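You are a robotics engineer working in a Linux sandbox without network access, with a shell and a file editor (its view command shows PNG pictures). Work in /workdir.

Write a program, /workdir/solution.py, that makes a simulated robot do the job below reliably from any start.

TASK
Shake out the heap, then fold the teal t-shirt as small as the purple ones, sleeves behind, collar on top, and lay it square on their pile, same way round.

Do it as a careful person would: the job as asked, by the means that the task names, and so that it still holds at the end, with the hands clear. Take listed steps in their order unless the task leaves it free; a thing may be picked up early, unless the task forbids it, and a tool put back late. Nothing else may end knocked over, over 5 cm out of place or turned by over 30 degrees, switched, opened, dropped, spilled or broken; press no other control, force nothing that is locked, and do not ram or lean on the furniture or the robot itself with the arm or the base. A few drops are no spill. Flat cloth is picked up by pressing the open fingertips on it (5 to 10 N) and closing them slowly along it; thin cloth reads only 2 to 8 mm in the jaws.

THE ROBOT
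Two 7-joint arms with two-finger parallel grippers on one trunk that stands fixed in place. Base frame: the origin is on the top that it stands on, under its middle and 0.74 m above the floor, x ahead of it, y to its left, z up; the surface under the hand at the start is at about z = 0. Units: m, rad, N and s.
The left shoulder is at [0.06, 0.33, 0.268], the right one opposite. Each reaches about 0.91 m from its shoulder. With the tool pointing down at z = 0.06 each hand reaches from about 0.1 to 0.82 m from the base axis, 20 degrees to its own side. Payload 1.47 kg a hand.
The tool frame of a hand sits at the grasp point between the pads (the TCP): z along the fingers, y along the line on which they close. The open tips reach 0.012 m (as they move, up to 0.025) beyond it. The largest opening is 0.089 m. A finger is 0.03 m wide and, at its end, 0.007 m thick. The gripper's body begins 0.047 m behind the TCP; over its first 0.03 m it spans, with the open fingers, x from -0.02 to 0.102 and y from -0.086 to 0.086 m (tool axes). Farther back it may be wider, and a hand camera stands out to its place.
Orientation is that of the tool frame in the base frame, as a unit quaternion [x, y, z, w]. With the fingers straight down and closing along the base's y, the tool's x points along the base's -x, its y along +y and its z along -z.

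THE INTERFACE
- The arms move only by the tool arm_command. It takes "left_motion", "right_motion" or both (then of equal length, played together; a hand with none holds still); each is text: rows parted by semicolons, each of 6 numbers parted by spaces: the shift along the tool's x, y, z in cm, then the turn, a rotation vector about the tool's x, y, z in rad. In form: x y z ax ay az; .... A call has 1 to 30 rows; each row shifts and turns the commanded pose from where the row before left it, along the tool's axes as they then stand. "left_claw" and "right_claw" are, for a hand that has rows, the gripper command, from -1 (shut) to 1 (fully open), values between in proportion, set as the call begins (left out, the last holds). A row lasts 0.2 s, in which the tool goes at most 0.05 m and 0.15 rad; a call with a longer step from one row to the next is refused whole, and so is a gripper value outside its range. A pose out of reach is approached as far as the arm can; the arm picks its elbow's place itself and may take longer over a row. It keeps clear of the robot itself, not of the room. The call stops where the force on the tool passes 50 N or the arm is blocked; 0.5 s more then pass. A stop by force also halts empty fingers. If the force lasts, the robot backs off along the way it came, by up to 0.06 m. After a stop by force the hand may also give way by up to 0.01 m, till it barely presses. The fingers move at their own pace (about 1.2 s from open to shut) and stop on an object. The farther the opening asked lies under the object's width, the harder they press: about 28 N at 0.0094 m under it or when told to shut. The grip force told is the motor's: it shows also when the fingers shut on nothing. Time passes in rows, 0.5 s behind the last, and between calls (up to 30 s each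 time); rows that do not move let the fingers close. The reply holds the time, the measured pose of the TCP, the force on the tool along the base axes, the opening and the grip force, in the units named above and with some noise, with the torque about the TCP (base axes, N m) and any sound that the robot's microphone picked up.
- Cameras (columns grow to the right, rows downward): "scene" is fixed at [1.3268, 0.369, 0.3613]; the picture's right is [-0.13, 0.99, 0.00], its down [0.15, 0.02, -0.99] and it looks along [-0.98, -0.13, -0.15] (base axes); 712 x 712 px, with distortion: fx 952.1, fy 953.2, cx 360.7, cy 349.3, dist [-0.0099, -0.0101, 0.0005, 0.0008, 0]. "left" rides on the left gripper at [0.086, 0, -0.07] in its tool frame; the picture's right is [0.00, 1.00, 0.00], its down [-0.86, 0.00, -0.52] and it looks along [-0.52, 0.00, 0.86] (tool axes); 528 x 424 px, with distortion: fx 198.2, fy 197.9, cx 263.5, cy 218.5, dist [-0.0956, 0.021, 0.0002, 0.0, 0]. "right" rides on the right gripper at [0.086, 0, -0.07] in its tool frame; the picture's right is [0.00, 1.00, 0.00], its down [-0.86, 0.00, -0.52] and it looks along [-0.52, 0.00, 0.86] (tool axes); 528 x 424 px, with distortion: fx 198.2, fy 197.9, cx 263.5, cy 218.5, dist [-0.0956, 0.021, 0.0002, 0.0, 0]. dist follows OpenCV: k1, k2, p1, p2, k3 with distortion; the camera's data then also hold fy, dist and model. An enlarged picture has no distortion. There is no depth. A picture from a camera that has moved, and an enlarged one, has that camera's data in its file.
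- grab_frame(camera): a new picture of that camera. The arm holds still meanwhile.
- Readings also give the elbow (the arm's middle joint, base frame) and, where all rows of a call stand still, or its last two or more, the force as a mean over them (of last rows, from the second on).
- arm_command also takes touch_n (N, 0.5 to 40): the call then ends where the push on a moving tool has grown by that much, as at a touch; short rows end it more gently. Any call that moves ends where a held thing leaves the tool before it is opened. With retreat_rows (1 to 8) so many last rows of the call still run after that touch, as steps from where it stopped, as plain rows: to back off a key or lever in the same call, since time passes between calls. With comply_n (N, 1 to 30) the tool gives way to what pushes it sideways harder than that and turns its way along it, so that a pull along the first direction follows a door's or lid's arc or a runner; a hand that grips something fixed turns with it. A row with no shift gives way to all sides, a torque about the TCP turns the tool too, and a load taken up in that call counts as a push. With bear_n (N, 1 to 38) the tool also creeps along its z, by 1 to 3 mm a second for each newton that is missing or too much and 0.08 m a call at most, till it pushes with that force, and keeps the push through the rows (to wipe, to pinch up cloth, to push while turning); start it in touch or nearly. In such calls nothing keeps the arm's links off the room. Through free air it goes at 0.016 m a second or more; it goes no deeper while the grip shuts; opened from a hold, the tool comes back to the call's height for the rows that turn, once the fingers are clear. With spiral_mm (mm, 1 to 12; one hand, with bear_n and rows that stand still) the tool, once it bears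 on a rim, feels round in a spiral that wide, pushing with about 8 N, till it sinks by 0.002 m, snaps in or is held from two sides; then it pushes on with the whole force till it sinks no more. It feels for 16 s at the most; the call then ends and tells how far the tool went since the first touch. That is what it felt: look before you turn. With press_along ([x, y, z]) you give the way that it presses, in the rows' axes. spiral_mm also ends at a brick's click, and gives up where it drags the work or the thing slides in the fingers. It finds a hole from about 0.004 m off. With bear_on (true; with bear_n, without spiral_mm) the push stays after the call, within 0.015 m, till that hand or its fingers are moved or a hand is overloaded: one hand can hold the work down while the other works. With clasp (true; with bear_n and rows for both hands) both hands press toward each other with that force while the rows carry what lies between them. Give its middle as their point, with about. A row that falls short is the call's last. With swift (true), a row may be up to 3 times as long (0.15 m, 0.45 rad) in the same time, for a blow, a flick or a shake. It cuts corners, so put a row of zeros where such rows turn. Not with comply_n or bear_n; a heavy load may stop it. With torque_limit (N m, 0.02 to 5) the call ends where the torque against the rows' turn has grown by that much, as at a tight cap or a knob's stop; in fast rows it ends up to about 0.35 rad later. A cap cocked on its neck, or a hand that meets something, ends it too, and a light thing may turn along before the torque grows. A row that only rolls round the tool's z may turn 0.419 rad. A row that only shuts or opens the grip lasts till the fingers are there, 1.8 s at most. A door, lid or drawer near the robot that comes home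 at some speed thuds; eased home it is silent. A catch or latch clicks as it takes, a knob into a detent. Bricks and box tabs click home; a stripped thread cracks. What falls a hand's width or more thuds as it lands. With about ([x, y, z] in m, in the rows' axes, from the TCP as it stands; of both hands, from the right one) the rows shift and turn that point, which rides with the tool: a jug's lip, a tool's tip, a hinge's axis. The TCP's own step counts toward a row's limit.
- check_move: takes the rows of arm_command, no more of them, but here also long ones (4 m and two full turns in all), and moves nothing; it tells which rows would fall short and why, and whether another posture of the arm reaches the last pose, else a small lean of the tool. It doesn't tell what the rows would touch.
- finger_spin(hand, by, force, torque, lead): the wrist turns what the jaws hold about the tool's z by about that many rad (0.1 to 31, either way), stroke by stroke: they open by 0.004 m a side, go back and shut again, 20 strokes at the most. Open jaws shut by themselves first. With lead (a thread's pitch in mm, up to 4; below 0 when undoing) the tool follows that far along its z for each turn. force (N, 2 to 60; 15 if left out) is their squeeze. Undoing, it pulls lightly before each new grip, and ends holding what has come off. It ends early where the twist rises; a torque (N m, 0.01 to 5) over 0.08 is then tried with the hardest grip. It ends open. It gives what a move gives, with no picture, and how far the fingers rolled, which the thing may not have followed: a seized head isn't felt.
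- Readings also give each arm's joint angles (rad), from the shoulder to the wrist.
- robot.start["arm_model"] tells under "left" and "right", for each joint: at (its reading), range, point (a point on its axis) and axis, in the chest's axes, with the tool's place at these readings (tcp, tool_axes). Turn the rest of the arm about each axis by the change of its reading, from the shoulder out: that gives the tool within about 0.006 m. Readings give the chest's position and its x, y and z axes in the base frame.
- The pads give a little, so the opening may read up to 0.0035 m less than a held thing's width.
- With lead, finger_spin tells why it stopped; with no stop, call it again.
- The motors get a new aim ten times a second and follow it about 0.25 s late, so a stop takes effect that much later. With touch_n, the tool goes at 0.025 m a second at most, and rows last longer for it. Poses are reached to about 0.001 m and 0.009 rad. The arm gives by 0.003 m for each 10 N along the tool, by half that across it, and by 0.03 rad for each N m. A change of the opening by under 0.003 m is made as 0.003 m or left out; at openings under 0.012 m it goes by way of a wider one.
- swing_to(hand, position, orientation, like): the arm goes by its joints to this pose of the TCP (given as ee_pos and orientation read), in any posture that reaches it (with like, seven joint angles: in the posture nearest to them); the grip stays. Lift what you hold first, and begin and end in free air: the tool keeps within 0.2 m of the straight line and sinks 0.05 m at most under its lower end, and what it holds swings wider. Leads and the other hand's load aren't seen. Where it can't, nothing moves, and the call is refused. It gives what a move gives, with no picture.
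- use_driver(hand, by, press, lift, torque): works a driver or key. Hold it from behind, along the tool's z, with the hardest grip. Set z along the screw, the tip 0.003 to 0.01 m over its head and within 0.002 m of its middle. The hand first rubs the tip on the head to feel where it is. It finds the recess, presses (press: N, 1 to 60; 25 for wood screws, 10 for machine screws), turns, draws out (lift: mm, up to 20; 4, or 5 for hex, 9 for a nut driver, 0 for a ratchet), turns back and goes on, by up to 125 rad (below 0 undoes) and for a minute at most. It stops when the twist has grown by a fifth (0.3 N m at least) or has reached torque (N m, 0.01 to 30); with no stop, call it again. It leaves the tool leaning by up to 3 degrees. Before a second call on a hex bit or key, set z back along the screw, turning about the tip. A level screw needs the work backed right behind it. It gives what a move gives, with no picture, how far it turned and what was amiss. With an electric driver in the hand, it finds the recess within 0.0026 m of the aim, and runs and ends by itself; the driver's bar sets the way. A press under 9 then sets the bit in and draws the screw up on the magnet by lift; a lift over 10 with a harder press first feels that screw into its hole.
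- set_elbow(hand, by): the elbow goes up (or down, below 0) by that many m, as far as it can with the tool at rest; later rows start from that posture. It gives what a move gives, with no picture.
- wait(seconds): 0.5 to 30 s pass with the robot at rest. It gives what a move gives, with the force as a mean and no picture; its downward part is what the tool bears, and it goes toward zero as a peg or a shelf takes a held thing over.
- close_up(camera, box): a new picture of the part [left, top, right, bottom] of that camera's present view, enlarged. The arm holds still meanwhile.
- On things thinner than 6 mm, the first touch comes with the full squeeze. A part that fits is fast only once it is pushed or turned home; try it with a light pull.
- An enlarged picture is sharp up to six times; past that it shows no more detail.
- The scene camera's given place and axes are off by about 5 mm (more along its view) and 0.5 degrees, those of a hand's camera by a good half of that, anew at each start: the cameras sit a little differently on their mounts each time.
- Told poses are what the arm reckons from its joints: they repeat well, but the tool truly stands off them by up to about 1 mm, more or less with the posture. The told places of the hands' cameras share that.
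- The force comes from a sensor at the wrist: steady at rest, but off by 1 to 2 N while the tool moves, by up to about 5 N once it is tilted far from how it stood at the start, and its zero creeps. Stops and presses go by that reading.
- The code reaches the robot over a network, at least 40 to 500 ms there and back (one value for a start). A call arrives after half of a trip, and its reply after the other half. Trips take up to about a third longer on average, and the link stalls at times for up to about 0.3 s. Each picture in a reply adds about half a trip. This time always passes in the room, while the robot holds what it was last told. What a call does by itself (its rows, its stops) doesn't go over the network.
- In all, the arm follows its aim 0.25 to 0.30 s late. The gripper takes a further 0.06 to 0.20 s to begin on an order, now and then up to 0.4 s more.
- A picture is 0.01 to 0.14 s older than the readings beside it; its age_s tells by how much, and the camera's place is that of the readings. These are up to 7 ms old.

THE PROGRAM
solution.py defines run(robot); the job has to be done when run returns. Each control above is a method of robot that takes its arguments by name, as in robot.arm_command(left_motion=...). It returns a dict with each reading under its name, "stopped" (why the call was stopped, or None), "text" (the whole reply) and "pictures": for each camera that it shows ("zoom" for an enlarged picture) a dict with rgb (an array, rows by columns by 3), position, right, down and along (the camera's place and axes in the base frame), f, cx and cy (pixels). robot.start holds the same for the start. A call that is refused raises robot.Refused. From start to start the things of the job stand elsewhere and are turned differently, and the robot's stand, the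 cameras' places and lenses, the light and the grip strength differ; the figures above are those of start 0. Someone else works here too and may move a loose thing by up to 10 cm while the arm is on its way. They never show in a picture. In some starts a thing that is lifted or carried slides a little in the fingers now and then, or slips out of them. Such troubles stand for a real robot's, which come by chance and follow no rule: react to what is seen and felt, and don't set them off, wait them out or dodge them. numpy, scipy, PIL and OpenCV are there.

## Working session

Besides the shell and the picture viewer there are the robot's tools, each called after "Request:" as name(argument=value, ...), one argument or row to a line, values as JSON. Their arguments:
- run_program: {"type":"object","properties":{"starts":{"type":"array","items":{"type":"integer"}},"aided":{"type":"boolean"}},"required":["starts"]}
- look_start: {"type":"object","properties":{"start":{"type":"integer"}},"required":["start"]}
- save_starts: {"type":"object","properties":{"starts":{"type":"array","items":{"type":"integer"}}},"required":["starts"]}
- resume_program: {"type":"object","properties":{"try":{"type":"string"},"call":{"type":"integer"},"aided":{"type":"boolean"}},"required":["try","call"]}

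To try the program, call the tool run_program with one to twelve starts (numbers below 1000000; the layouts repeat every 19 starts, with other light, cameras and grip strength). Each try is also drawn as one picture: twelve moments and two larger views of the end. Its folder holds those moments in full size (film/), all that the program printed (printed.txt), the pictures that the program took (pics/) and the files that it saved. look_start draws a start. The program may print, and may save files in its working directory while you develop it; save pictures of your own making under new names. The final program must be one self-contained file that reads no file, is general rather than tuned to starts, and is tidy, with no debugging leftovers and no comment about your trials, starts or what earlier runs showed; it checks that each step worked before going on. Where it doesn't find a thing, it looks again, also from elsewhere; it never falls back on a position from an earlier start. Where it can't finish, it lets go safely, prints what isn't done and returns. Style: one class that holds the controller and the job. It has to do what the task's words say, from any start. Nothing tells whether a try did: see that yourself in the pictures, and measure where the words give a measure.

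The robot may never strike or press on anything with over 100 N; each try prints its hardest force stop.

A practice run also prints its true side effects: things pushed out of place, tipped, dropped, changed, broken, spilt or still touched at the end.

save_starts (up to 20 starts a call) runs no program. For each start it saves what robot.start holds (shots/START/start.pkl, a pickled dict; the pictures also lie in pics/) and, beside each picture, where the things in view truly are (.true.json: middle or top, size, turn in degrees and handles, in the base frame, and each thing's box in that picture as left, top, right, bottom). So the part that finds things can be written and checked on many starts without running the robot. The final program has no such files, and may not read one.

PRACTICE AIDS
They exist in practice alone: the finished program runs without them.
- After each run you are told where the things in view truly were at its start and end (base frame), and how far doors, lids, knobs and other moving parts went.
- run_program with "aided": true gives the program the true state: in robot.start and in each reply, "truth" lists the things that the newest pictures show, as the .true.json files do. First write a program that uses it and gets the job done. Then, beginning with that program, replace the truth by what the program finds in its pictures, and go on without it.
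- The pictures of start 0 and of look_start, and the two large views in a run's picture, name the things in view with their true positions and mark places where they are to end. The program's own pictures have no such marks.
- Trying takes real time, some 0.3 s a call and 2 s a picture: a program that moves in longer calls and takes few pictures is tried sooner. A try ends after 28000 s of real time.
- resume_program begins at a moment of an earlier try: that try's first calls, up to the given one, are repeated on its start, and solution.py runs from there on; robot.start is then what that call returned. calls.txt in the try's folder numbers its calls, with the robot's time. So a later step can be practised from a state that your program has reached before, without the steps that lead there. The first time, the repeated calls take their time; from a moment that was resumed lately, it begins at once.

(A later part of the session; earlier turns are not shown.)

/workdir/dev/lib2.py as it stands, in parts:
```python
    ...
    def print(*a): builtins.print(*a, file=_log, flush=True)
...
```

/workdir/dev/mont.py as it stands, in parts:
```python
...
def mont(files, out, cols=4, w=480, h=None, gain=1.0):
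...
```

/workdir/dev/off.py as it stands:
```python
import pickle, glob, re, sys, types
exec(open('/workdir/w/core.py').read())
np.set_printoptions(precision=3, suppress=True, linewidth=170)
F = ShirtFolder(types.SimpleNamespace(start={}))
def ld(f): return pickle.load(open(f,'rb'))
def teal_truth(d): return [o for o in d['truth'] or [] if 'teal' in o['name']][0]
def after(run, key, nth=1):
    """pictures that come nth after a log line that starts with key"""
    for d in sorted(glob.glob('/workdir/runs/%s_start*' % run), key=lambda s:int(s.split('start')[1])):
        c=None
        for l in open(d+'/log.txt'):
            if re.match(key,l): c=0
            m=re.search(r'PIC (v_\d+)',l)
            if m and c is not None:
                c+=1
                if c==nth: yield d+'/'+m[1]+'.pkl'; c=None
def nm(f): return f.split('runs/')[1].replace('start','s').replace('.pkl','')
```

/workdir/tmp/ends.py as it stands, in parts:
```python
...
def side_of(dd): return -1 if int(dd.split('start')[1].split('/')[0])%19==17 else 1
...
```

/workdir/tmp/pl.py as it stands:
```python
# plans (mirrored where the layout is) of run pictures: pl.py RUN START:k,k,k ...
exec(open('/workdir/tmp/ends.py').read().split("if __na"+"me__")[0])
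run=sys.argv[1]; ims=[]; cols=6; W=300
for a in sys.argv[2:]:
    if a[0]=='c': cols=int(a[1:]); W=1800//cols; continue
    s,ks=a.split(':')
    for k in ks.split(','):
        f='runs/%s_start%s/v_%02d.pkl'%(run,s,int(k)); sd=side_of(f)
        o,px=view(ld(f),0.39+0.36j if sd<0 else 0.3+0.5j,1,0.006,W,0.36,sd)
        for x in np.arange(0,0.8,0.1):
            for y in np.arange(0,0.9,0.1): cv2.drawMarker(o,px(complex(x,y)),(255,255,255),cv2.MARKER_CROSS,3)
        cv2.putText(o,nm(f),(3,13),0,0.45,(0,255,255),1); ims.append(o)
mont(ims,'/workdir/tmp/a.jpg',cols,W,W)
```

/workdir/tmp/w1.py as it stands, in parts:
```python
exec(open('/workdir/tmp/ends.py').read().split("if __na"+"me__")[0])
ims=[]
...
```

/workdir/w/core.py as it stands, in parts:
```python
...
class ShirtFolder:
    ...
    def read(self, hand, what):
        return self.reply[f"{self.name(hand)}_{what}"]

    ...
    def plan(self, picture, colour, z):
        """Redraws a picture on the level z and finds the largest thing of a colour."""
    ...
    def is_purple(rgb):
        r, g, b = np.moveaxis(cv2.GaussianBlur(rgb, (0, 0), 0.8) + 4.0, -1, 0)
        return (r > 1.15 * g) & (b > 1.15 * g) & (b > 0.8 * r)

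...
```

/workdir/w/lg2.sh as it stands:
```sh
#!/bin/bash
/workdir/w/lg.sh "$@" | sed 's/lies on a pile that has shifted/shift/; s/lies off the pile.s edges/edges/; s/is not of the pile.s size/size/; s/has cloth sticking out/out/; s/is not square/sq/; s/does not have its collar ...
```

Request:
run_program(
  starts=[70,71,62,58,66,59,63,65,68,226,245,264],
)

```text
start 70: the program ran to its end; ended at 409 s after 199 calls; force stops 0; side effects: none; picture: runs/036_start70/film.png
truly, at the start (base frame, m): teal painting t-shirt middle [0.329, 0.399, 0.032], its own corners (two of the hem, then the upper outer ends) [[0.314, 0.361, 0.001], [0.312, 0.413, 0.001], [0.32, 0.515, 0.003], [0.391, 0.36, 0.001]], the middle of its top edge [0.326, 0.434, 0.05], 19% lying open; folded purple t-shirt middle [0.347, 0.094, 0.04], turned 110.0 degrees; folded purple t-shirt middle [0.339, 0.085, 0.019], turned 107.0 degrees; t-shirt board middle [0.344, 0.088, 0.005], turned 109.0 degrees
truly, at the end (base frame, m): teal painting t-shirt middle [0.363, 0.101, 0.063], its own corners (two of the hem, then the upper outer ends) [[0.286, 0.067, 0.067], [0.279, 0.098, 0.065], [0.335, 0.154, 0.059], [0.343, 0.102, 0.069]], the middle of its top edge [0.256, 0.05, 0.052], 30% lying open; folded purple t-shirt middle [0.347, 0.094, 0.04], turned 110.0 degrees; folded purple t-shirt middle [0.339, 0.085, 0.019], turned 107.0 degrees; yellow duster middle [0.132, 0.924, 0.02], its own corners [[0.075, 0.893, 0.001], [0.036, 0.97, 0.001], [0.129, 0.898, 0.047], [0.19, 0.85, 0.001]], 21% lying open; t-shirt board middle [0.344, 0.088, 0.005], turned 109.0 degrees

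start 71: the program ran to its end; ended at 443 s after 206 calls; force stops 0; side effects: none; picture: runs/036_start71/film.png
truly, at the start (base frame, m): teal painting t-shirt middle [0.329, 0.399, 0.032], its own corners (two of the hem, then the upper outer ends) [[0.314, 0.361, 0.001], [0.312, 0.413, 0.001], [0.32, 0.515, 0.003], [0.391, 0.36, 0.001]], the middle of its top edge [0.326, 0.434, 0.05], 19% lying open; folded purple t-shirt middle [0.33, 0.036, 0.04], turned 110.0 degrees; folded purple t-shirt middle [0.322, 0.027, 0.019], turned 108.0 degrees; t-shirt board middle [0.327, 0.029, 0.005], turned 109.0 degrees
truly, at the end (base frame, m): teal painting t-shirt middle [0.344, 0.027, 0.063], its own corners (two of the hem, then the upper outer ends) [[0.278, -0.019, 0.058], [0.283, 0.028, 0.063], [0.274, 0.068, 0.06], [0.329, 0.036, 0.056]], the middle of its top edge [0.233, -0.029, 0.052], 31% lying open; folded purple t-shirt middle [0.33, 0.036, 0.04], turned 110.0 degrees; folded purple t-shirt middle [0.322, 0.027, 0.019], turned 108.0 degrees; t-shirt board middle [0.327, 0.029, 0.005], turned 109.0 degrees; yellow duster middle [0.132, 0.924, 0.02], its own corners [[0.075, 0.893, 0.001], [0.036, 0.97, 0.001], [0.128, 0.898, 0.047], [0.19, 0.85, 0.001]], 21% lying open

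start 62: the program ran to its end; ended at 718 s after 357 calls; force stops 0; side effects: none; picture: runs/036_start62/film.png
truly, at the start (base frame, m): teal painting t-shirt middle [0.321, 0.421, 0.032], its own corners (two of the hem, then the upper outer ends) [[0.336, 0.459, 0.001], [0.338, 0.407, 0.001], [0.33, 0.305, 0.003], [0.259, 0.46, 0.001]], the middle of its top edge [0.324, 0.386, 0.05], 20% lying open; folded purple t-shirt middle [0.314, 0.029, 0.04], turned 68.0 degrees; folded purple t-shirt middle [0.305, 0.024, 0.019], turned 65.0 degrees; t-shirt board middle [0.308, 0.026, 0.005], turned 67.0 degrees
truly, at the end (base frame, m): teal painting t-shirt middle [0.317, 0.027, 0.064], its own corners (two of the hem, then the upper outer ends) [[0.222, 0.034, 0.055], [0.278, 0.061, 0.059], [0.263, 0.114, 0.052], [0.321, 0.047, 0.08]], the middle of its top edge [0.197, 0.061, 0.044], 29% lying open; folded purple t-shirt middle [0.314, 0.029, 0.04], turned 68.0 degrees; folded purple t-shirt middle [0.305, 0.024, 0.019], turned 65.0 degrees; t-shirt board middle [0.308, 0.026, 0.005], turned 67.0 degrees; yellow duster middle [0.132, 0.924, 0.02], its own corners [[0.075, 0.893, 0.001], [0.036, 0.97, 0.001], [0.129, 0.898, 0.047], [0.19, 0.85, 0.001]], 21% lying open

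start 58: the program ran to its end; ended at 657 s after 335 calls; force stops 0; side effects: none; picture: runs/036_start58/film.png
truly, at the start (base frame, m): teal painting t-shirt middle [0.329, 0.399, 0.032], its own corners (two of the hem, then the upper outer ends) [[0.314, 0.361, 0.001], [0.312, 0.413, 0.001], [0.32, 0.515, 0.003], [0.391, 0.36, 0.001]], the middle of its top edge [0.326, 0.434, 0.05], 19% lying open; folded purple t-shirt middle [0.316, -0.002, 0.04], turned 99.0 degrees; folded purple t-shirt middle [0.304, -0.013, 0.019], turned 97.0 degrees; t-shirt board middle [0.311, -0.007, 0.005], turned 98.0 degrees
truly, at the end (base frame, m): teal painting t-shirt middle [0.335, 0.0, 0.063], its own corners (two of the hem, then the upper outer ends) [[0.262, -0.033, 0.063], [0.276, 0.001, 0.06], [0.26, 0.035, 0.06], [0.328, 0.023, 0.06]], the middle of its top edge [0.214, -0.031, 0.052], 30% lying open; folded purple t-shirt middle [0.316, -0.002, 0.04], turned 99.0 degrees; folded purple t-shirt middle [0.305, -0.013, 0.019], turned 97.0 degrees; t-shirt board middle [0.311, -0.007, 0.005], turned 98.0 degrees; yellow duster middle [0.132, 0.924, 0.02], its own corners [[0.075, 0.893, 0.001], [0.036, 0.97, 0.001], [0.128, 0.898, 0.047], [0.19, 0.85, 0.001]], 21% lying open

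start 66: the program ran to its end; ended at 831 s after 439 calls; force stops 0; side effects: none; picture: runs/036_start66/film.png
truly, at the start (base frame, m): teal painting t-shirt middle [0.321, 0.421, 0.032], its own corners (two of the hem, then the upper outer ends) [[0.336, 0.459, 0.001], [0.338, 0.407, 0.001], [0.33, 0.305, 0.003], [0.259, 0.46, 0.001]], the middle of its top edge [0.324, 0.386, 0.05], 20% lying open; folded purple t-shirt middle [0.351, 0.041, 0.04], turned 104.0 degrees; folded purple t-shirt middle [0.341, 0.028, 0.019], turned 101.0 degrees; t-shirt board middle [0.347, 0.035, 0.005], turned 102.0 degrees
truly, at the end (base frame, m): teal painting t-shirt middle [0.282, 0.434, 0.005], its own corners (two of the hem, then the upper outer ends) [[0.283, 0.704, 0.012], [0.023, 0.525, 0.009], [0.138, 0.27, 0.016], [0.542, 0.474, 0.011]], the middle of its top edge [0.383, 0.296, 0.001], 90% lying open; yellow duster middle [0.132, 0.924, 0.02], its own corners [[0.075, 0.893, 0.001], [0.036, 0.97, 0.001], [0.129, 0.898, 0.047], [0.19, 0.85, 0.001]], 21% lying open; folded purple t-shirt middle [0.351, 0.041, 0.04], turned 104.0 degrees; folded purple t-shirt middle [0.341, 0.028, 0.019], turned 101.0 degrees
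Not done: the teal t-shirt is not folded and laid on the pile.

start 59: the program ran to its end; ended at 493 s after 254 calls; force stops 0; side effects: none; picture: runs/036_start59/film.png
truly, at the start (base frame, m): teal painting t-shirt middle [0.324, 0.404, 0.032], its own corners (two of the hem, then the upper outer ends) [[0.391, 0.403, 0.002], [0.337, 0.4, 0.001], [0.281, 0.498, 0.001], [0.382, 0.323, 0.001]], the middle of its top edge [0.229, 0.426, 0.002], 20% lying open; folded purple t-shirt middle [0.353, 0.086, 0.04], turned 100.0 degrees; folded purple t-shirt middle [0.342, 0.074, 0.019], turned 98.0 degrees; t-shirt board middle [0.349, 0.081, 0.005], turned 99.0 degrees
truly, at the end (base frame, m): teal painting t-shirt middle [0.375, 0.087, 0.064], its own corners (two of the hem, then the upper outer ends) [[0.275, 0.058, 0.052], [0.309, 0.118, 0.074], [0.333, 0.086, 0.06], [0.365, 0.098, 0.06]], the middle of its top edge [0.26, 0.064, 0.053], 28% lying open; folded purple t-shirt middle [0.353, 0.086, 0.04], turned 100.0 degrees; folded purple t-shirt middle [0.342, 0.074, 0.019], turned 97.0 degrees; yellow duster middle [0.132, 0.924, 0.02], its own corners [[0.075, 0.893, 0.001], [0.036, 0.97, 0.001], [0.128, 0.898, 0.047], [0.19, 0.85, 0.001]], 21% lying open; t-shirt board middle [0.349, 0.081, 0.005], turned 99.0 degrees

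start 63: the program ran to its end; ended at 824 s after 431 calls; force stops 0; side effects: none; picture: runs/036_start63/film.png
truly, at the start (base frame, m): teal painting t-shirt middle [0.329, 0.399, 0.032], its own corners (two of the hem, then the upper outer ends) [[0.314, 0.361, 0.001], [0.312, 0.413, 0.001], [0.32, 0.515, 0.003], [0.391, 0.36, 0.001]], the middle of its top edge [0.326, 0.434, 0.05], 19% lying open; folded purple t-shirt middle [0.363, 0.068, 0.04], turned 73.0 degrees; folded purple t-shirt middle [0.354, 0.067, 0.019], turned 71.0 degrees; t-shirt board middle [0.357, 0.065, 0.005], turned 72.0 degrees
truly, at the end (base frame, m): teal painting t-shirt middle [0.372, 0.355, 0.025], its own corners (two of the hem, then the upper outer ends) [[0.415, 0.437, 0.001], [0.45, 0.474, 0.002], [0.289, 0.403, 0.003], [0.386, 0.321, 0.001]], the middle of its top edge [0.334, 0.298, 0.018], 24% lying open; folded purple t-shirt middle [0.364, 0.069, 0.04], turned 73.0 degrees; folded purple t-shirt middle [0.354, 0.067, 0.019], turned 71.0 degrees; t-shirt board middle [0.357, 0.065, 0.005], turned 72.0 degrees; yellow duster middle [0.132, 0.924, 0.02], its own corners [[0.075, 0.893, 0.001], [0.036, 0.97, 0.001], [0.129, 0.898, 0.047], [0.19, 0.85, 0.001]], 21% lying open
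Not done: the teal t-shirt is not folded and laid on the pile.

start 65: the program ran to its end; ended at 430 s after 215 calls; force stops 0; side effects: none; picture: runs/036_start65/film.png
truly, at the start (base frame, m): teal painting t-shirt middle [0.329, 0.399, 0.032], its own corners (two of the hem, then the upper outer ends) [[0.314, 0.361, 0.001], [0.312, 0.413, 0.001], [0.32, 0.515, 0.003], [0.391, 0.36, 0.001]], the middle of its top edge [0.326, 0.434, 0.05], 19% lying open; folded purple t-shirt middle [0.34, 0.01, 0.04], turned 96.0 degrees; folded purple t-shirt middle [0.329, 0.001, 0.019], turned 94.0 degrees; t-shirt board middle [0.336, 0.005, 0.005], turned 95.0 degrees
truly, at the end (base frame, m): teal painting t-shirt middle [0.349, 0.006, 0.065], its own corners (two of the hem, then the upper outer ends) [[0.276, -0.026, 0.065], [0.28, 0.024, 0.059], [0.337, 0.028, 0.055], [0.304, 0.023, 0.071]], the middle of its top edge [0.225, -0.01, 0.05], 29% lying open; folded purple t-shirt middle [0.341, 0.01, 0.04], turned 96.0 degrees; folded purple t-shirt middle [0.329, 0.001, 0.019], turned 94.0 degrees; t-shirt board middle [0.336, 0.005, 0.005], turned 95.0 degrees; yellow duster middle [0.132, 0.924, 0.02], its own corners [[0.075, 0.893, 0.001], [0.036, 0.97, 0.001], [0.129, 0.898, 0.047], [0.19, 0.85, 0.001]], 21% lying open

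start 68: the program ran to its end; ended at 444 s after 217 calls; force stops 0; side effects: none; picture: runs/036_start68/film.png
truly, at the start (base frame, m): teal painting t-shirt middle [0.329, 0.399, 0.032], its own corners (two of the hem, then the upper outer ends) [[0.314, 0.361, 0.001], [0.312, 0.413, 0.001], [0.32, 0.515, 0.003], [0.391, 0.36, 0.001]], the middle of its top edge [0.326, 0.434, 0.05], 19% lying open; folded purple t-shirt middle [0.329, 0.006, 0.04], turned 97.0 degrees; folded purple t-shirt middle [0.317, -0.003, 0.019], turned 94.0 degrees; t-shirt board middle [0.324, 0.001, 0.005], turned 95.0 degrees
truly, at the end (base frame, m): teal painting t-shirt middle [0.336, -0.002, 0.065], its own corners (two of the hem, then the upper outer ends) [[0.228, -0.048, 0.056], [0.232, 0.044, 0.061], [0.315, 0.075, 0.062], [0.396, -0.022, 0.058]], the middle of its top edge [0.225, -0.027, 0.06], 28% lying open; folded purple t-shirt middle [0.329, 0.006, 0.04], turned 97.0 degrees; folded purple t-shirt middle [0.317, -0.003, 0.019], turned 94.0 degrees; t-shirt board middle [0.324, 0.001, 0.005], turned 95.0 degrees; yellow duster middle [0.132, 0.924, 0.02], its own corners [[0.075, 0.893, 0.001], [0.036, 0.97, 0.001], [0.129, 0.898, 0.047], [0.19, 0.85, 0.001]], 21% lying open

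start 226: the program ran to its end; ended at 804 s after 387 calls; force stops 0; side effects: none; picture: runs/036_start226/film.png
truly, at the start (base frame, m): teal painting t-shirt middle [0.171, -0.199, 0.032], its own corners (two of the hem, then the upper outer ends) [[0.186, -0.161, 0.001], [0.188, -0.213, 0.001], [0.18, -0.315, 0.003], [0.109, -0.16, 0.001]], the middle of its top edge [0.174, -0.234, 0.05], 19% lying open; folded purple t-shirt middle [0.209, 0.077, 0.04], turned -87.0 degrees; folded purple t-shirt middle [0.22, 0.083, 0.019], turned -89.0 degrees; t-shirt board middle [0.214, 0.082, 0.005], turned -88.0 degrees; yellow duster middle [0.368, -0.724, 0.02], its own corners [[0.426, -0.692, 0.001], [0.465, -0.77, 0.001], [0.372, -0.698, 0.047], [0.31, -0.65, 0.001]], 21% lying open
truly, at the end (base frame, m): teal painting t-shirt middle [0.199, 0.084, 0.067], its own corners (two of the hem, then the upper outer ends) [[0.259, 0.118, 0.082], [0.273, 0.026, 0.057], [0.254, 0.123, 0.084], [0.217, 0.073, 0.064]], the middle of its top edge [0.312, 0.118, 0.052], 28% lying open; yellow duster middle [0.368, -0.724, 0.02], its own corners [[0.426, -0.692, 0.001], [0.465, -0.77, 0.001], [0.372, -0.698, 0.047], [0.31, -0.65, 0.001]], 21% lying open; folded purple t-shirt middle [0.208, 0.078, 0.04], turned -86.0 degrees; folded purple t-shirt middle [0.22, 0.083, 0.019], turned -89.0 degrees; t-shirt board middle [0.214, 0.082, 0.005], turned -88.0 degrees

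start 245: the program ran to its end; ended at 804 s after 420 calls; force stops 0; side effects: none; picture: runs/036_start245/film.png
truly, at the start (base frame, m): teal painting t-shirt middle [0.171, -0.199, 0.032], its own corners (two of the hem, then the upper outer ends) [[0.186, -0.161, 0.001], [0.188, -0.213, 0.001], [0.18, -0.315, 0.003], [0.109, -0.16, 0.001]], the middle of its top edge [0.174, -0.234, 0.05], 19% lying open; folded purple t-shirt middle [0.209, 0.077, 0.04], turned -87.0 degrees; yellow duster middle [0.368, -0.724, 0.02], its own corners [[0.426, -0.692, 0.001], [0.465, -0.77, 0.001], [0.372, -0.698, 0.047], [0.31, -0.65, 0.001]], 21% lying open; folded purple t-shirt middle [0.22, 0.083, 0.019], turned -89.0 degrees; t-shirt board middle [0.214, 0.082, 0.005], turned -88.0 degrees
truly, at the end (base frame, m): teal painting t-shirt middle [0.443, -0.389, 0.015], its own corners (two of the hem, then the upper outer ends) [[0.294, -0.214, 0.002], [0.402, -0.276, 0.002], [0.516, -0.479, 0.001], [0.527, -0.396, 0.001]], the middle of its top edge [0.507, -0.511, 0.025], 38% lying open; yellow duster middle [0.368, -0.724, 0.02], its own corners [[0.426, -0.692, 0.001], [0.465, -0.77, 0.001], [0.372, -0.698, 0.047], [0.31, -0.65, 0.001]], 21% lying open; folded purple t-shirt middle [0.209, 0.077, 0.04], turned -87.0 degrees; folded purple t-shirt middle [0.22, 0.083, 0.019], turned -89.0 degrees; t-shirt board middle [0.214, 0.082, 0.005], turned -88.0 degrees
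Not done: the teal t-shirt is not folded and laid on the pile.

start 264: the program ran to its end; ended at 553 s after 306 calls; force stops 0; side effects: none; picture: runs/036_start264/film.png
truly, at the start (base frame, m): teal painting t-shirt middle [0.171, -0.199, 0.032], its own corners (two of the hem, then the upper outer ends) [[0.186, -0.161, 0.001], [0.188, -0.213, 0.001], [0.18, -0.315, 0.003], [0.109, -0.16, 0.001]], the middle of its top edge [0.174, -0.234, 0.05], 19% lying open; folded purple t-shirt middle [0.209, 0.077, 0.04], turned -87.0 degrees; yellow duster middle [0.368, -0.724, 0.02], its own corners [[0.425, -0.693, 0.001], [0.464, -0.77, 0.001], [0.372, -0.698, 0.047], [0.31, -0.65, 0.001]], 21% lying open; folded purple t-shirt middle [0.22, 0.083, 0.019], turned -89.0 degrees; t-shirt board middle [0.214, 0.082, 0.005], turned -88.0 degrees
truly, at the end (base frame, m): teal painting t-shirt middle [0.209, 0.079, 0.066], its own corners (two of the hem, then the upper outer ends) [[0.267, 0.118, 0.067], [0.273, 0.028, 0.058], [0.277, 0.098, 0.075], [0.269, 0.099, 0.065]], the middle of its top edge [0.321, 0.089, 0.052], 29% lying open; yellow duster middle [0.368, -0.724, 0.02], its own corners [[0.425, -0.693, 0.001], [0.464, -0.77, 0.001], [0.372, -0.698, 0.047], [0.31, -0.65, 0.001]], 21% lying open; folded purple t-shirt middle [0.209, 0.077, 0.04], turned -87.0 degrees; folded purple t-shirt middle [0.22, 0.083, 0.019], turned -89.0 degrees; t-shirt board middle [0.214, 0.082, 0.005], turned -88.0 degrees
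```

```bash
cd /workdir; sed -i 's/s\/does not have its collar in its place\/collar\//s\/does not have its collar in its place\/collar\/; s\/does not lie like the others\/print\/; s\/has its collar off the middle\/collar\//' w/lg2.sh; w/lg2.sh 036; python3 tmp/ends.py 036
```

```text
=== 036_start58: t=656.9/3600 elbow -0.11 | v01#3 | v02#6 | v03#9 DRAG | v04#22 SPREAD | v05#40 c(-147 0.96) SPREAD F1 | v06#59 S(-58 0.95 -50 1.00 flat) p0.004 SPREAD | v07#79 S(-59 0.98 -45 1.00 flat) n-0.095 n-0.078 F2 | v08#91 | v09#102 o(-50 0.84) HALF LAY | v10#119 | v11#123 | v12#140 
   = flaws {shift:0.000 edges:0.939 size:0.753 out:0.786 sq:1.032 print:0.801 collar:0.112}
 * pile [(0.320,0.002) (0.986,0.168) (0.228,0.189) (0.053,-0.006)] 1 0.5450000000000002 | v13#141 | v14#145 TAKE_OFF_PILE | v15#148 | v16#163 DRAG | v17#176 SPREAD | v18#205 c(145 0.95) DRAG | v19#218 SPREAD | v20#236 c(-151 0.97) SPREAD F1 | v21#254 S(-65 0.95 -52 1.00 flat) p0.003 SPREAD | v22#273 S(-62 0.98 -48 1.00 flat) n-0.082 n-0.070 F2 | v23#284 | v24#295 o(-51 0.76) HALF LAY | v25#312 | v26#316 | v27#333 
   = flaws {shift:0.000 edges:0.435 size:0.263 out:0.846 sq:0.880 print:0.309 collar:0.337}
=== 036_start59: t=492.9/3012 elbow -0.09 | v01#3 | v02#6 | v03#9 DRAG | v04#22 SPREAD | v05#40 c(-11 0.92) SPREAD | v06#59 c(-158 0.95) SPREAD F1 | v07#78 o(-91 0.71) o(-91 0.71) o(-91 0.71) !the shirt does not lie open RECOVER | v08#87 c(-64 0.93) DRAG | v09#100 SPREAD | v10#118 c(-151 0.94) SPREAD F1 | v11#136 o(-66 0.80) S(-58 0.98 -66 0.80 ROLL) p0.004 SPREAD | v12#155 S(-86 0.95 -80 1.00 flat) n-0.059 n-0.144 SPREAD | v13#173 S(-83 0.88 -73 1.00 flat) n-0.051 n-0.122 SPREAD | v14#192 S(-57 0.98 -44 1.00 flat) n-0.077 n-0.068 F2 | v15#203 | v16#214 o(-54 0.87) HALF LAY | v17#231 | v18#235 | v19#252 
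   = flaws {shift:0.000 edges:0.853 size:0.385 out:0.884 sq:0.800 print:0.287 collar:0.501}
=== 036_start62: t=717.4/4067 elbow -0.09 | v01#3 | v02#6 | v03#9 DRAG | v04#22 DRAG | v05#40 SPREAD | v06#69 c(-22 0.89) DRAG | v07#87 SPREAD | v08#116 c(144 0.93) DRAG | v09#129 SPREAD | v10#152 c(61 0.82) DRAG | v11#170 SPREAD !the fingers did not catch the cloth RECOVER | v12#198 DRAG | v13#211 SPREAD | v14#234 c(-150 0.94) SPREAD F1 | v15#252 o(-73 0.87) S(-62 0.98 -73 0.87 ROLL) p0.000 SPREAD | v16#271 S(-83 0.98 -80 1.00 flat) n-0.074 n-0.148 SPREAD | v17#290 S(-59 0.98 -49 1.00 flat) n-0.077 n-0.078 F2 | v18#306 | v19#317 o(-54 0.93) HALF LAY | v20#334 | v21#338 | v22#355 
   = flaws {shift:0.000 edges:0.286 size:0.086 out:0.683 sq:0.839 print:0.430 collar:0.706}
=== 036_start63: t=823.6/4887 elbow -0.11 | v01#3 | v02#6 | v03#9 DRAG | v04#22 SPREAD | v05#40 c(-23 0.81) DRAG | v06#53 SPREAD | v07#71 c(135 0.95) DRAG | v08#84 SPREAD | v09#102 c(-145 0.95) SPREAD F1 | v10#120 o(-68 0.87) S(-64 0.90 -68 0.87 ROLL) p0.000 SPREAD | v11#144 S(-78 0.98 -76 1.00 flat) n-0.076 n-0.127 SPREAD | v12#163 S(-59 0.95 -49 1.00 flat) n-0.090 n-0.077 F2 | v13#174 | v14#185 o(-53 0.79) HALF LAY | v15#202 | v16#206 | v17#223 
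   = flaws {shift:0.000 edges:0.462 size:0.115 out:0.701 sq:0.944 print:0.563 collar:0.021}
 * pile [(0.360,0.069) (0.959,-0.283) (0.231,0.191) (0.055,-0.007)] 1 0.5490000000000002 | v18#224 | v19#228 TAKE_OFF_PILE | v20#231 | v21#246 DRAG | v22#259 SPREAD | v23#277 c(67 0.94) DRAG | v24#290 SPREAD | v25#308 c(-153 0.94) SPREAD F1 | v26#326 S(-62 0.98 -51 1.00 flat) p0.004 SPREAD | v27#350 S(-61 0.98 -47 1.00 flat) n-0.098 n-0.073 F2 | v28#361 | v29#372 o(-53 0.72) HALF LAY | v30#389 | v31#393 | v32#410 
   = flaws {shift:0.000 edges:1.080 size:1.406 out:1.153 sq:1.134 print:0.273 collar:1.296}
=== 036_start65: t=429.5/2586 elbow -0.11 | v01#3 | v02#6 | v03#9 DRAG | v04#22 SPREAD !the fingers did not catch the cloth RECOVER | v05#50 DRAG | v06#63 SPREAD | v07#92 c(-10 0.92) SPREAD | v08#111 c(-143 0.93) SPREAD F1 | v09#129 S(-63 0.98 -54 1.00 flat) p0.004 SPREAD | v10#153 S(-61 0.93 -47 1.00 flat) n-0.108 n-0.079 F2 | v11#164 | v12#175 o(-54 0.78) HALF LAY | v13#192 | v14#196 | v15#213 
   = flaws {shift:0.000 edges:0.506 size:0.241 out:0.763 sq:0.871 print:0.380 collar:0.050}
=== 036_start66: t=831.0/4795 elbow -0.11 | v01#3 | v02#6 | v03#9 DRAG | v04#22 SPREAD | v05#40 c(92 0.88) DRAG | v06#53 SPREAD | v07#71 c(-146 0.95) SPREAD F1 | v08#89 S(-59 0.95 -52 1.00 flat) p0.004 SPREAD | v09#108 S(-58 0.98 -44 1.00 flat) n-0.100 n-0.075 F2 | v10#119 | v11#130 o(-47 0.81) HALF LAY | v12#147 | v13#151 !the shirt is not folded to size RECOVER | v14#160 DRAG | v15#178 DRAG | v16#191 SPREAD | v17#209 c(66 0.89) DRAG | v18#222 SPREAD | v19#240 c(-146 0.96) SPREAD F1 | v20#258 S(-64 0.95 -53 1.00 flat) p0.004 SPREAD | v21#282 S(-57 0.95 -45 1.00 flat) n-0.099 n-0.072 F2 | v22#293 | v23#304 o(-49 0.76) HALF LAY | v24#321 | v25#325 !the shirt is not folded to size RECOVER | v26#334 DRAG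 | v27#352 DRAG | v28#365 SPREAD | v29#383 c(69 0.94) DRAG | v30#396 SPREAD | v31#414 c(-157 0.95) SPREAD F1 | v32#432 o(-70 0.85) o(-70 0.85) o(-70 0.85) !the shirt does not lie open RECOVER
=== 036_start68: t=444.0/2616 elbow -0.09 | v01#3 | v02#6 | v03#9 DRAG | v04#22 SPREAD | v05#46 c(-11 0.88) SPREAD | v06#70 c(-130 0.90) SPREAD F1 | v07#88 S(-64 0.98 -65 1.00 ROLL) p0.004 SPREAD | v08#112 S(-90 0.90 -80 1.00 flat) n-0.072 n-0.147 SPREAD | v09#130 S(-84 0.88 -74 1.00 flat) n-0.053 n-0.130 SPREAD | v10#154 S(-56 0.98 -45 1.00 flat) n-0.084 n-0.072 F2 | v11#165 | v12#176 o(-51 0.68) HALF LAY | v13#193 | v14#197 | v15#215 
   = flaws {shift:0.000 edges:0.747 size:0.709 out:0.639 sq:0.796 print:0.372 collar:0.499}
=== 036_start70: t=409.3/2432 elbow -0.11 | v01#3 | v02#6 | v03#8 | v04#11 DRAG !the fingers did not catch the cloth RECOVER | v05#35 DRAG | v06#48 SPREAD | v07#66 c(-23 0.87) SPREAD | v08#85 c(-84 0.94) SPREAD F1 | v09#108 S(-62 0.98 -57 1.00 flat) p0.005 SPREAD | v10#132 S(-57 0.93 -45 1.00 flat) n-0.100 n-0.068 F2 | v11#148 | v12#159 o(-49 0.82) HALF LAY | v13#176 | v14#180 | v15#197 
   = flaws {shift:0.000 edges:0.661 size:0.472 out:0.665 sq:0.712 print:0.506 collar:0.338}
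=== 036_start71: t=442.8/2671 elbow -0.10 | v01#3 | v02#6 | v03#9 DRAG | v04#22 SPREAD | v05#51 c(-11 0.93) SPREAD | v06#70 c(-136 0.91) SPREAD F1 | v07#88 o(-75 0.80) S(-63 0.98 -75 0.80 ROLL) p0.004 SPREAD | v08#107 S(-88 0.98 -84 1.00 flat) n-0.078 n-0.081 SPREAD | v09#125 S(-86 0.93 -78 1.00 flat) n-0.047 n-0.122 SPREAD | v10#144 S(-61 0.98 -48 1.00 flat) n-0.080 n-0.074 F2 | v11#155 | v12#166 o(-51 0.70) HALF LAY | v13#183 | v14#187 | v15#204 
   = flaws {shift:0.000 edges:0.904 size:0.306 out:0.770 sq:0.792 print:0.270 collar:0.278}
=== 036_start226: t=804.1/4657 elbow -0.11 | v01#3 | v02#6 | v03#8 | v04#11 DRAG | v05#24 DRAG | v06#37 SPREAD | v07#60 c(-179 0.93) SPREAD F1 | v08#93 S(-80 0.98 -73 0.93 flat) p0.000 SPREAD | v09#116 S(-107 0.93 -106 1.00 flat) n-0.044 n-0.123 SPREAD | v10#135 S(-80 0.95 -77 1.00 flat) n-0.064 n-0.082 F2 | v11#146 | v12#157 o(-80 0.92) HALF LAY | v13#174 | v14#178 | v15#191 | v16#198 
   = flaws {shift:0.000 edges:0.633 size:0.727 out:0.825 sq:1.013 print:0.941 collar:0.607}
 * pile [(0.212,-0.078) (-0.999,0.043) (0.236,0.195) (0.057,0.003)] -1 0.6430000000000003 | v17#199 | v18#203 TAKE_OFF_PILE | v19#206 | v20#221 DRAG | v21#234 SPREAD | v22#252 c(42 0.91) SPREAD F1 | v23#270 o(-73 0.87) S(-80 0.98 -73 0.87 ROLL) p0.000 SPREAD | v24#294 S(-106 0.88 -103 1.00 flat) n-0.063 n-0.153 SPREAD | v25#318 S(-75 0.98 -78 1.00 flat) n-0.084 n-0.082 F2 | v26#329 | v27#340 o(-79 1.00) HALF LAY | v28#362 | v29#366 | v30#378 | v31#385 
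   = flaws {shift:0.000 edges:0.450 size:0.720 out:0.802 sq:0.852 print:0.494 collar:0.545}
=== 036_start245: t=804.4/4480 elbow -0.13 | v01#3 | v02#6 | v03#8 | v04#11 DRAG | v05#25 DRAG | v06#38 SPREAD | v07#56 c(-173 0.95) SPREAD F1 | v08#74 o(-78 0.73) S(-86 0.98 -78 0.73 ROLL) p0.003 SPREAD | v09#92 S(-102 0.88 -119 1.00 ROLL) n-0.027 n-0.125 SPREAD | v10#110 S(-101 0.90 -112 1.00 ROLL) n-0.035 n-0.126 SPREAD | v11#128 o(-98 0.85) o(-98 0.85) o(-98 0.85) S(-98 0.85 -106 1.00 ROLL) n-0.042 n-0.129 SPREAD | v12#146 o(-101 0.85) o(-101 0.85) o(-101 0.85) S(-101 0.85 -111 1.00 ROLL) n-0.033 n-0.130 SPREAD | v13#164 S(-100 0.90 -111 1.00 ROLL) n-0.043 n-0.149 SPREAD | v14#182 o(-98 0.85) o(-98 0.85) o(-98 0.85) S(-98 0.85 -113 1.00 ROLL) n-0.029 n-0.107 !the first side is not folded straight RECOVER | v15#191 c(177 0.85) SPREAD | v16#210 c(94 0.88) DRAG | v17#223 SPREAD | v18#241 c(40 0.92) SPREAD F1 | v19#259 o(-75 0.87) S(-83 0.98 -75 0.87 flat) p0.000 SPREAD | v20#277 S(-109 0.88 -102 1.00 flat) n-0.041 n-0.131 SPREAD | v21#296 S(-73 0.95 -88 1.00 ROLL) n-0.062 n-0.060 SPREAD | v22#315 o(-106 0.85) o(-106 0.85) o(-106 0.85) S(-106 0.85 -108 1.00 ROLL) n-0.033 n-0.128 SPREAD | v23#333 o(-101 0.85) o(-101 0.85) o(-101 0.85) S(-101 0.85 -106 1.00 ROLL) n-0.042 n-0.132 SPREAD | v24#351 S(-104 0.88 -117 1.00 ROLL) n-0.027 n-0.141 SPREAD | v25#369 o(-98 0.78) o(-98 0.78) o(-98 0.78) S(-98 0.78 -108 1.00 ROLL) n-0.042 n-0.142 !the first side is not folded straight RECOVER | v26#378 c(96 0.88) DRAG | v27#391 SPREAD | v28#409 c(-16 0.82) DRAG
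=== 036_start264: t=552.6/2972 elbow -0.13 | v01#3 | v02#6 | v03#8 | v04#11 DRAG | v05#24 DRAG | v06#37 SPREAD | v07#55 c(-31 0.92) SPREAD | v08#73 c(-178 0.93) SPREAD F1 | v09#91 o(-100 0.81) o(-100 0.81) o(-100 0.81) !the shirt does not lie open RECOVER | v10#100 c(-80 0.93) SPREAD F1 | v11#118 o(-67 0.83) o(-111 0.61) o(-67 0.83) !the shirt does not lie open RECOVER | v12#127 c(-71 0.81) DRAG | v13#140 SPREAD | v14#158 c(-177 0.93) SPREAD F1 | v15#176 o(-99 0.87) S(-84 0.98 -99 0.87 ROLL) p0.004 SPREAD | v16#200 S(-113 0.90 -117 1.00 flat) n-0.031 n-0.144 SPREAD | v17#223 S(-109 0.95 -106 1.00 flat) n-0.035 n-0.130 SPREAD | v18#243 S(-76 0.98 -78 1.00 flat) n-0.078 n-0.086 F2 | v19#254 | v20#265 o(-77 0.87) HALF LAY | v21#282 | v22#286 | v23#297 | v24#304 
   = flaws {shift:0.000 edges:0.392 size:0.578 out:0.925 sq:0.890 print:0.897 collar:0.255}
```

View /workdir/tmp/a.jpg

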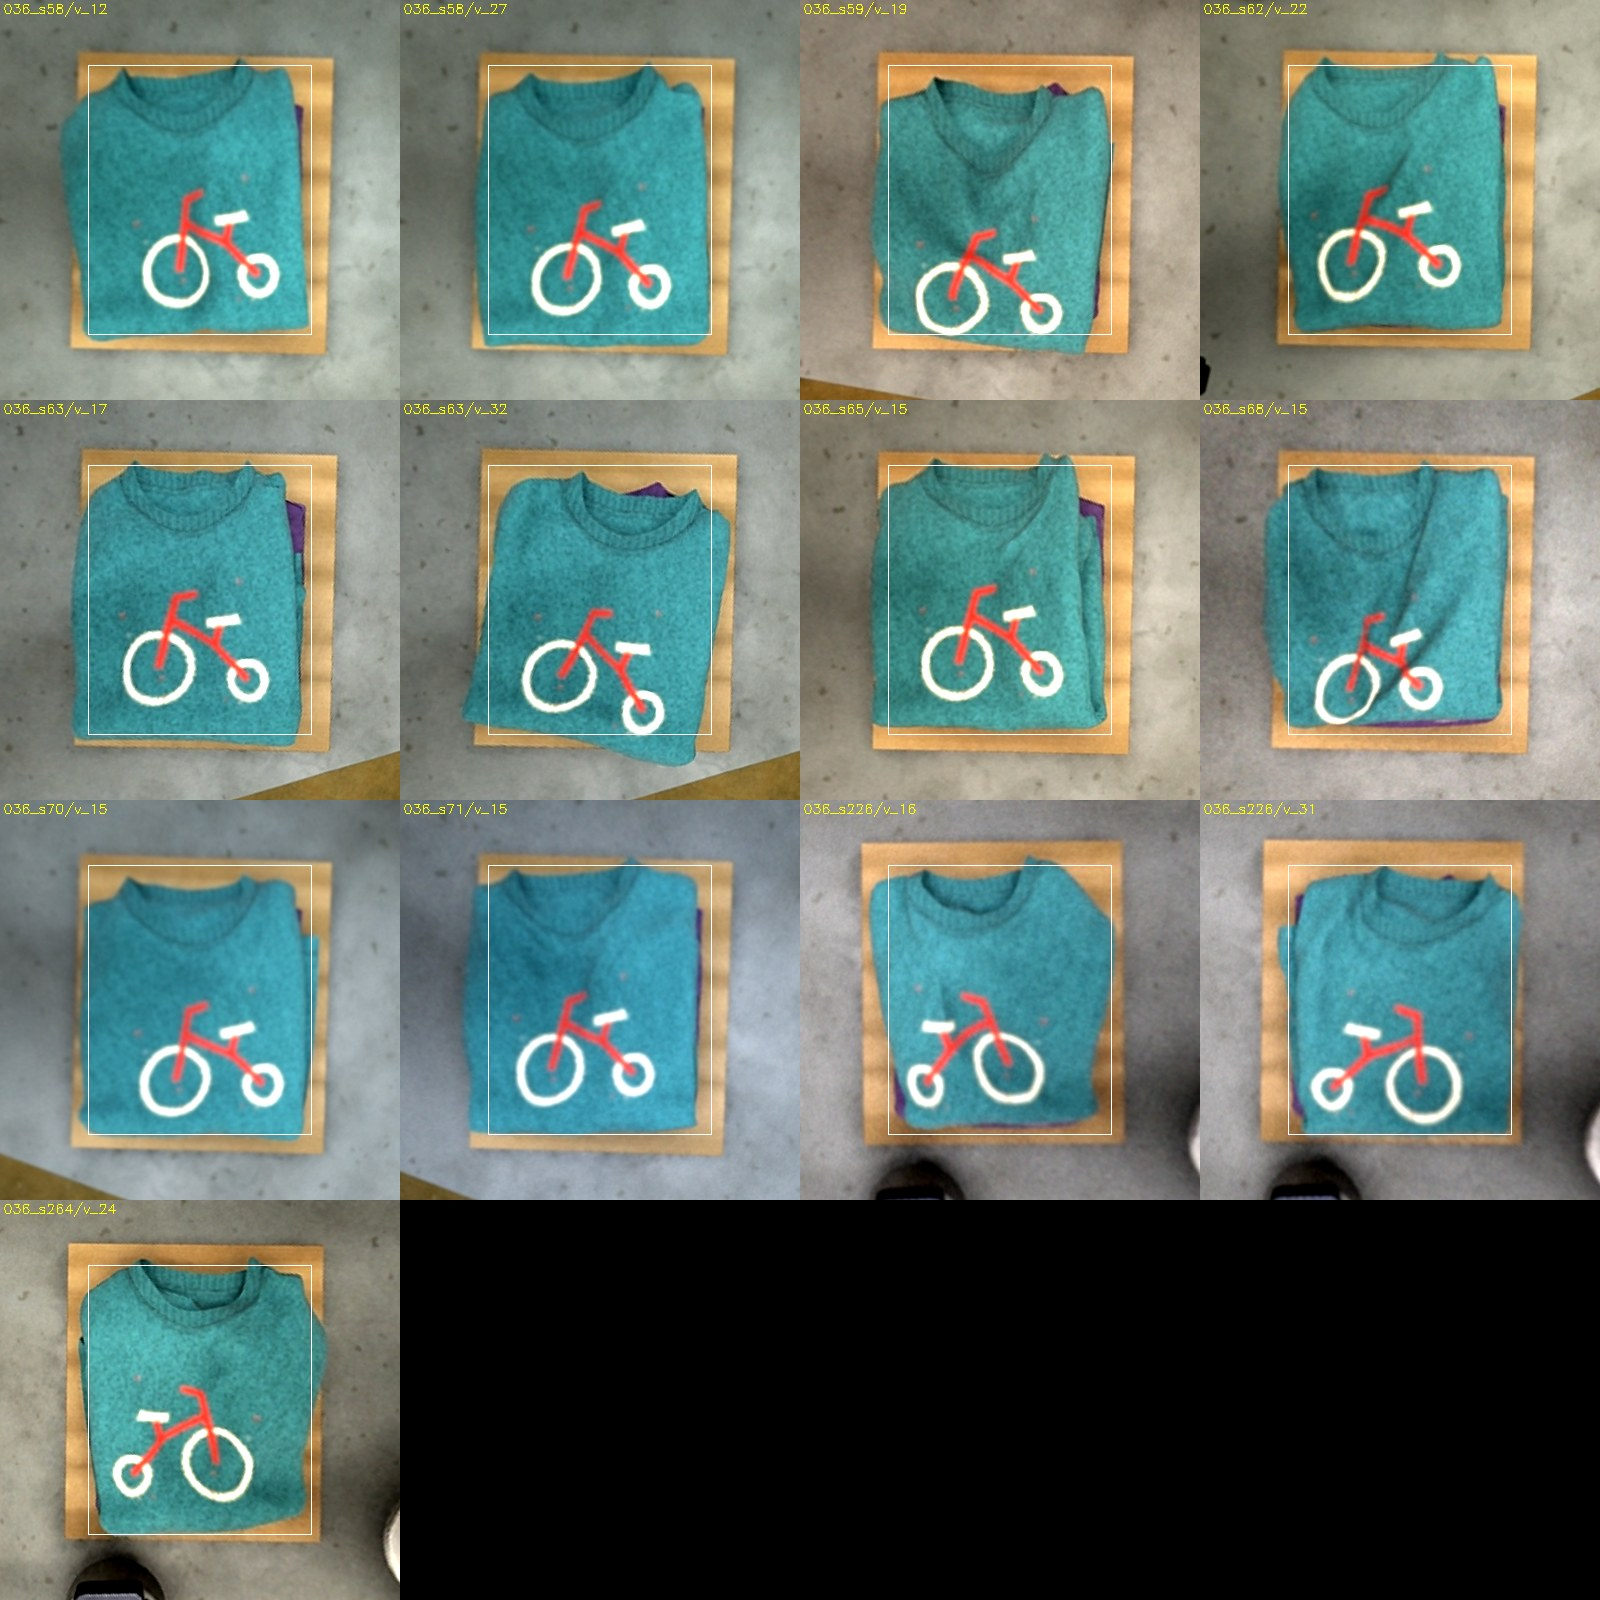

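```bash
cd /workdir; python3 tmp/seq.py 036 58 59 63 68 71; cp tmp/a.jpg tmp/b.jpg; python3 tmp/pl.py 036 c5 66:9,10,11,13,14,21,22,23,25,26; grep -E "^= packet" runs/036_start66/log.txt
```

```text
036_s58/v_11 (0.242+0.2j) = flaws {lies on a pile that has shifted:0.000 lies off the pile's edges:0.939 is not of the pile's size:0.753 has cloth sticking out:0.786 is not square:1.032 does not lie like the others:0.801 has its collar off the middle:0.112}
036_s58/v_26 (0.223+0.199j) = flaws {lies on a pile that has shifted:0.000 lies off the pile's edges:0.435 is not of the pile's size:0.263 has cloth sticking out:0.846 is not square:0.880 does not lie like the others:0.309 has its collar off the middle:0.337}
036_s59/v_18 (0.224+0.184j) = flaws {lies on a pile that has shifted:0.000 lies off the pile's edges:0.853 is not of the pile's size:0.385 has cloth sticking out:0.884 is not square:0.800 does not lie like the others:0.287 has its collar off the middle:0.501}
036_s63/v_16 (0.244+0.199j) = flaws {lies on a pile that has shifted:0.000 lies off the pile's edges:0.462 is not of the pile's size:0.115 has cloth sticking out:0.701 is not square:0.944 does not lie like the others:0.563 has its collar off the middle:0.021}
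036_s63/v_31 (0.226+0.2j) = flaws {lies on a pile that has shifted:0.000 lies off the pile's edges:1.080 is not of the pile's size:1.406 has cloth sticking out:1.153 is not square:1.134 does not lie like the others:0.273 has its collar off the middle:1.296}
036_s68/v_14 (0.224+0.198j) = flaws {lies on a pile that has shifted:0.000 lies off the pile's edges:0.747 is not of the pile's size:0.709 has cloth sticking out:0.639 is not square:0.796 does not lie like the others:0.372 has its collar off the middle:0.499}
036_s71/v_14 (0.226+0.202j) = flaws {lies on a pile that has shifted:0.000 lies off the pile's edges:0.904 is not of the pile's size:0.306 has cloth sticking out:0.770 is not square:0.792 does not lie like the others:0.270 has its collar off the middle:0.278}
= packet [(0.339,0.018) (0.983,-0.183) (0.195,0.178) (0.000,-0.002)]
= packet [(0.376,0.033) (-0.053,0.999) (0.141,0.114) (0.009,-0.011)]
= packet [(0.360,0.394) (0.707,-0.707) (0.221,0.199) (0.049,0.014)]
= packet [(0.332,0.032) (-0.993,0.119) (0.170,0.137) (0.008,-0.001)]
= packet [(0.343,0.397) (0.707,-0.707) (0.221,0.206) (0.049,0.005)]
```

View /workdir/tmp/b.jpg

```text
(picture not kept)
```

View /workdir/tmp/a.jpg

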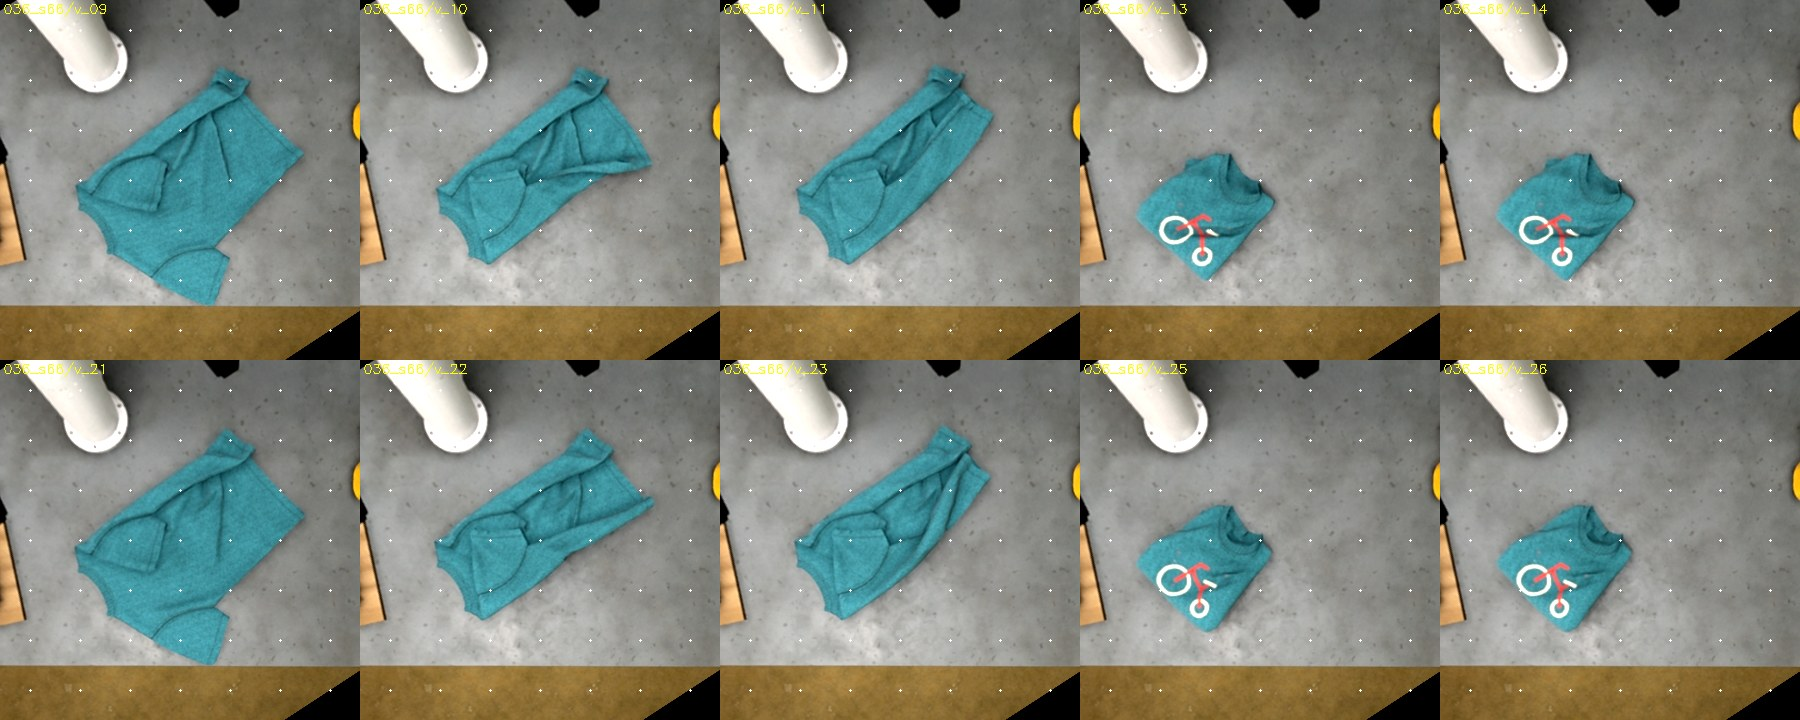

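```bash
cd /workdir; cat > tmp/pu.py <<'EOF'
exec(open('/workdir/tmp/ends.py').read().split("if __na"+"me__")[0])
ims=[]
for f in sys.argv[1:]:
    r,s,k=f.split(':'); f='runs/%s_start%s/v_%02d.pkl'%(r,s,int(k)); F.side=side_of(f)
    pic=ld(f)['pic']; plan=F.plan(pic,F.is_purple,0.043)
    c=np.argwhere(plan.mask).mean(0).astype(int); sl=np.s_[c[0]-90:c[0]+90,c[1]-90:c[1]+90]
    a=cv2.resize(plan.rgb[sl][:,:,::-1],(360,360)); m=cv2.resize((F.is_purple(plan.rgb)*120+plan.mask*120).astype(np.uint8)[sl],(360,360))
    print(nm(f),np.median(plan.rgb[plan.mask],0),np.median(plan.rgb[sl][:15].reshape(-1,3),0))
    cv2.putText(a,nm(f),(3,13),0,0.45,(0,255,255),1); ims+= [a,np.dstack([m]*3)]
mont(ims,'/workdir/tmp/a.jpg',4,360,360)
EOF
python3 tmp/pu.py 036:66:2 036:66:12 036:66:24 035:42:13 030:21:15 036:58:10
```

```text
036_s66/v_02 [ 86.  73. 109.] [ 91. 100. 102.]
036_s66/v_12 [ 87.  74. 110.] [ 94. 103. 104.]
036_s66/v_24 [ 91.  75. 113.] [ 95. 103. 106.]
035_s42/v_13 [103.  78.  99.] [110. 105.  92.]
030_s21/v_15 [99. 76. 98.] [112. 108.  96.]
036_s58/v_10 [67. 54. 75.] [69. 72. 68.]
```

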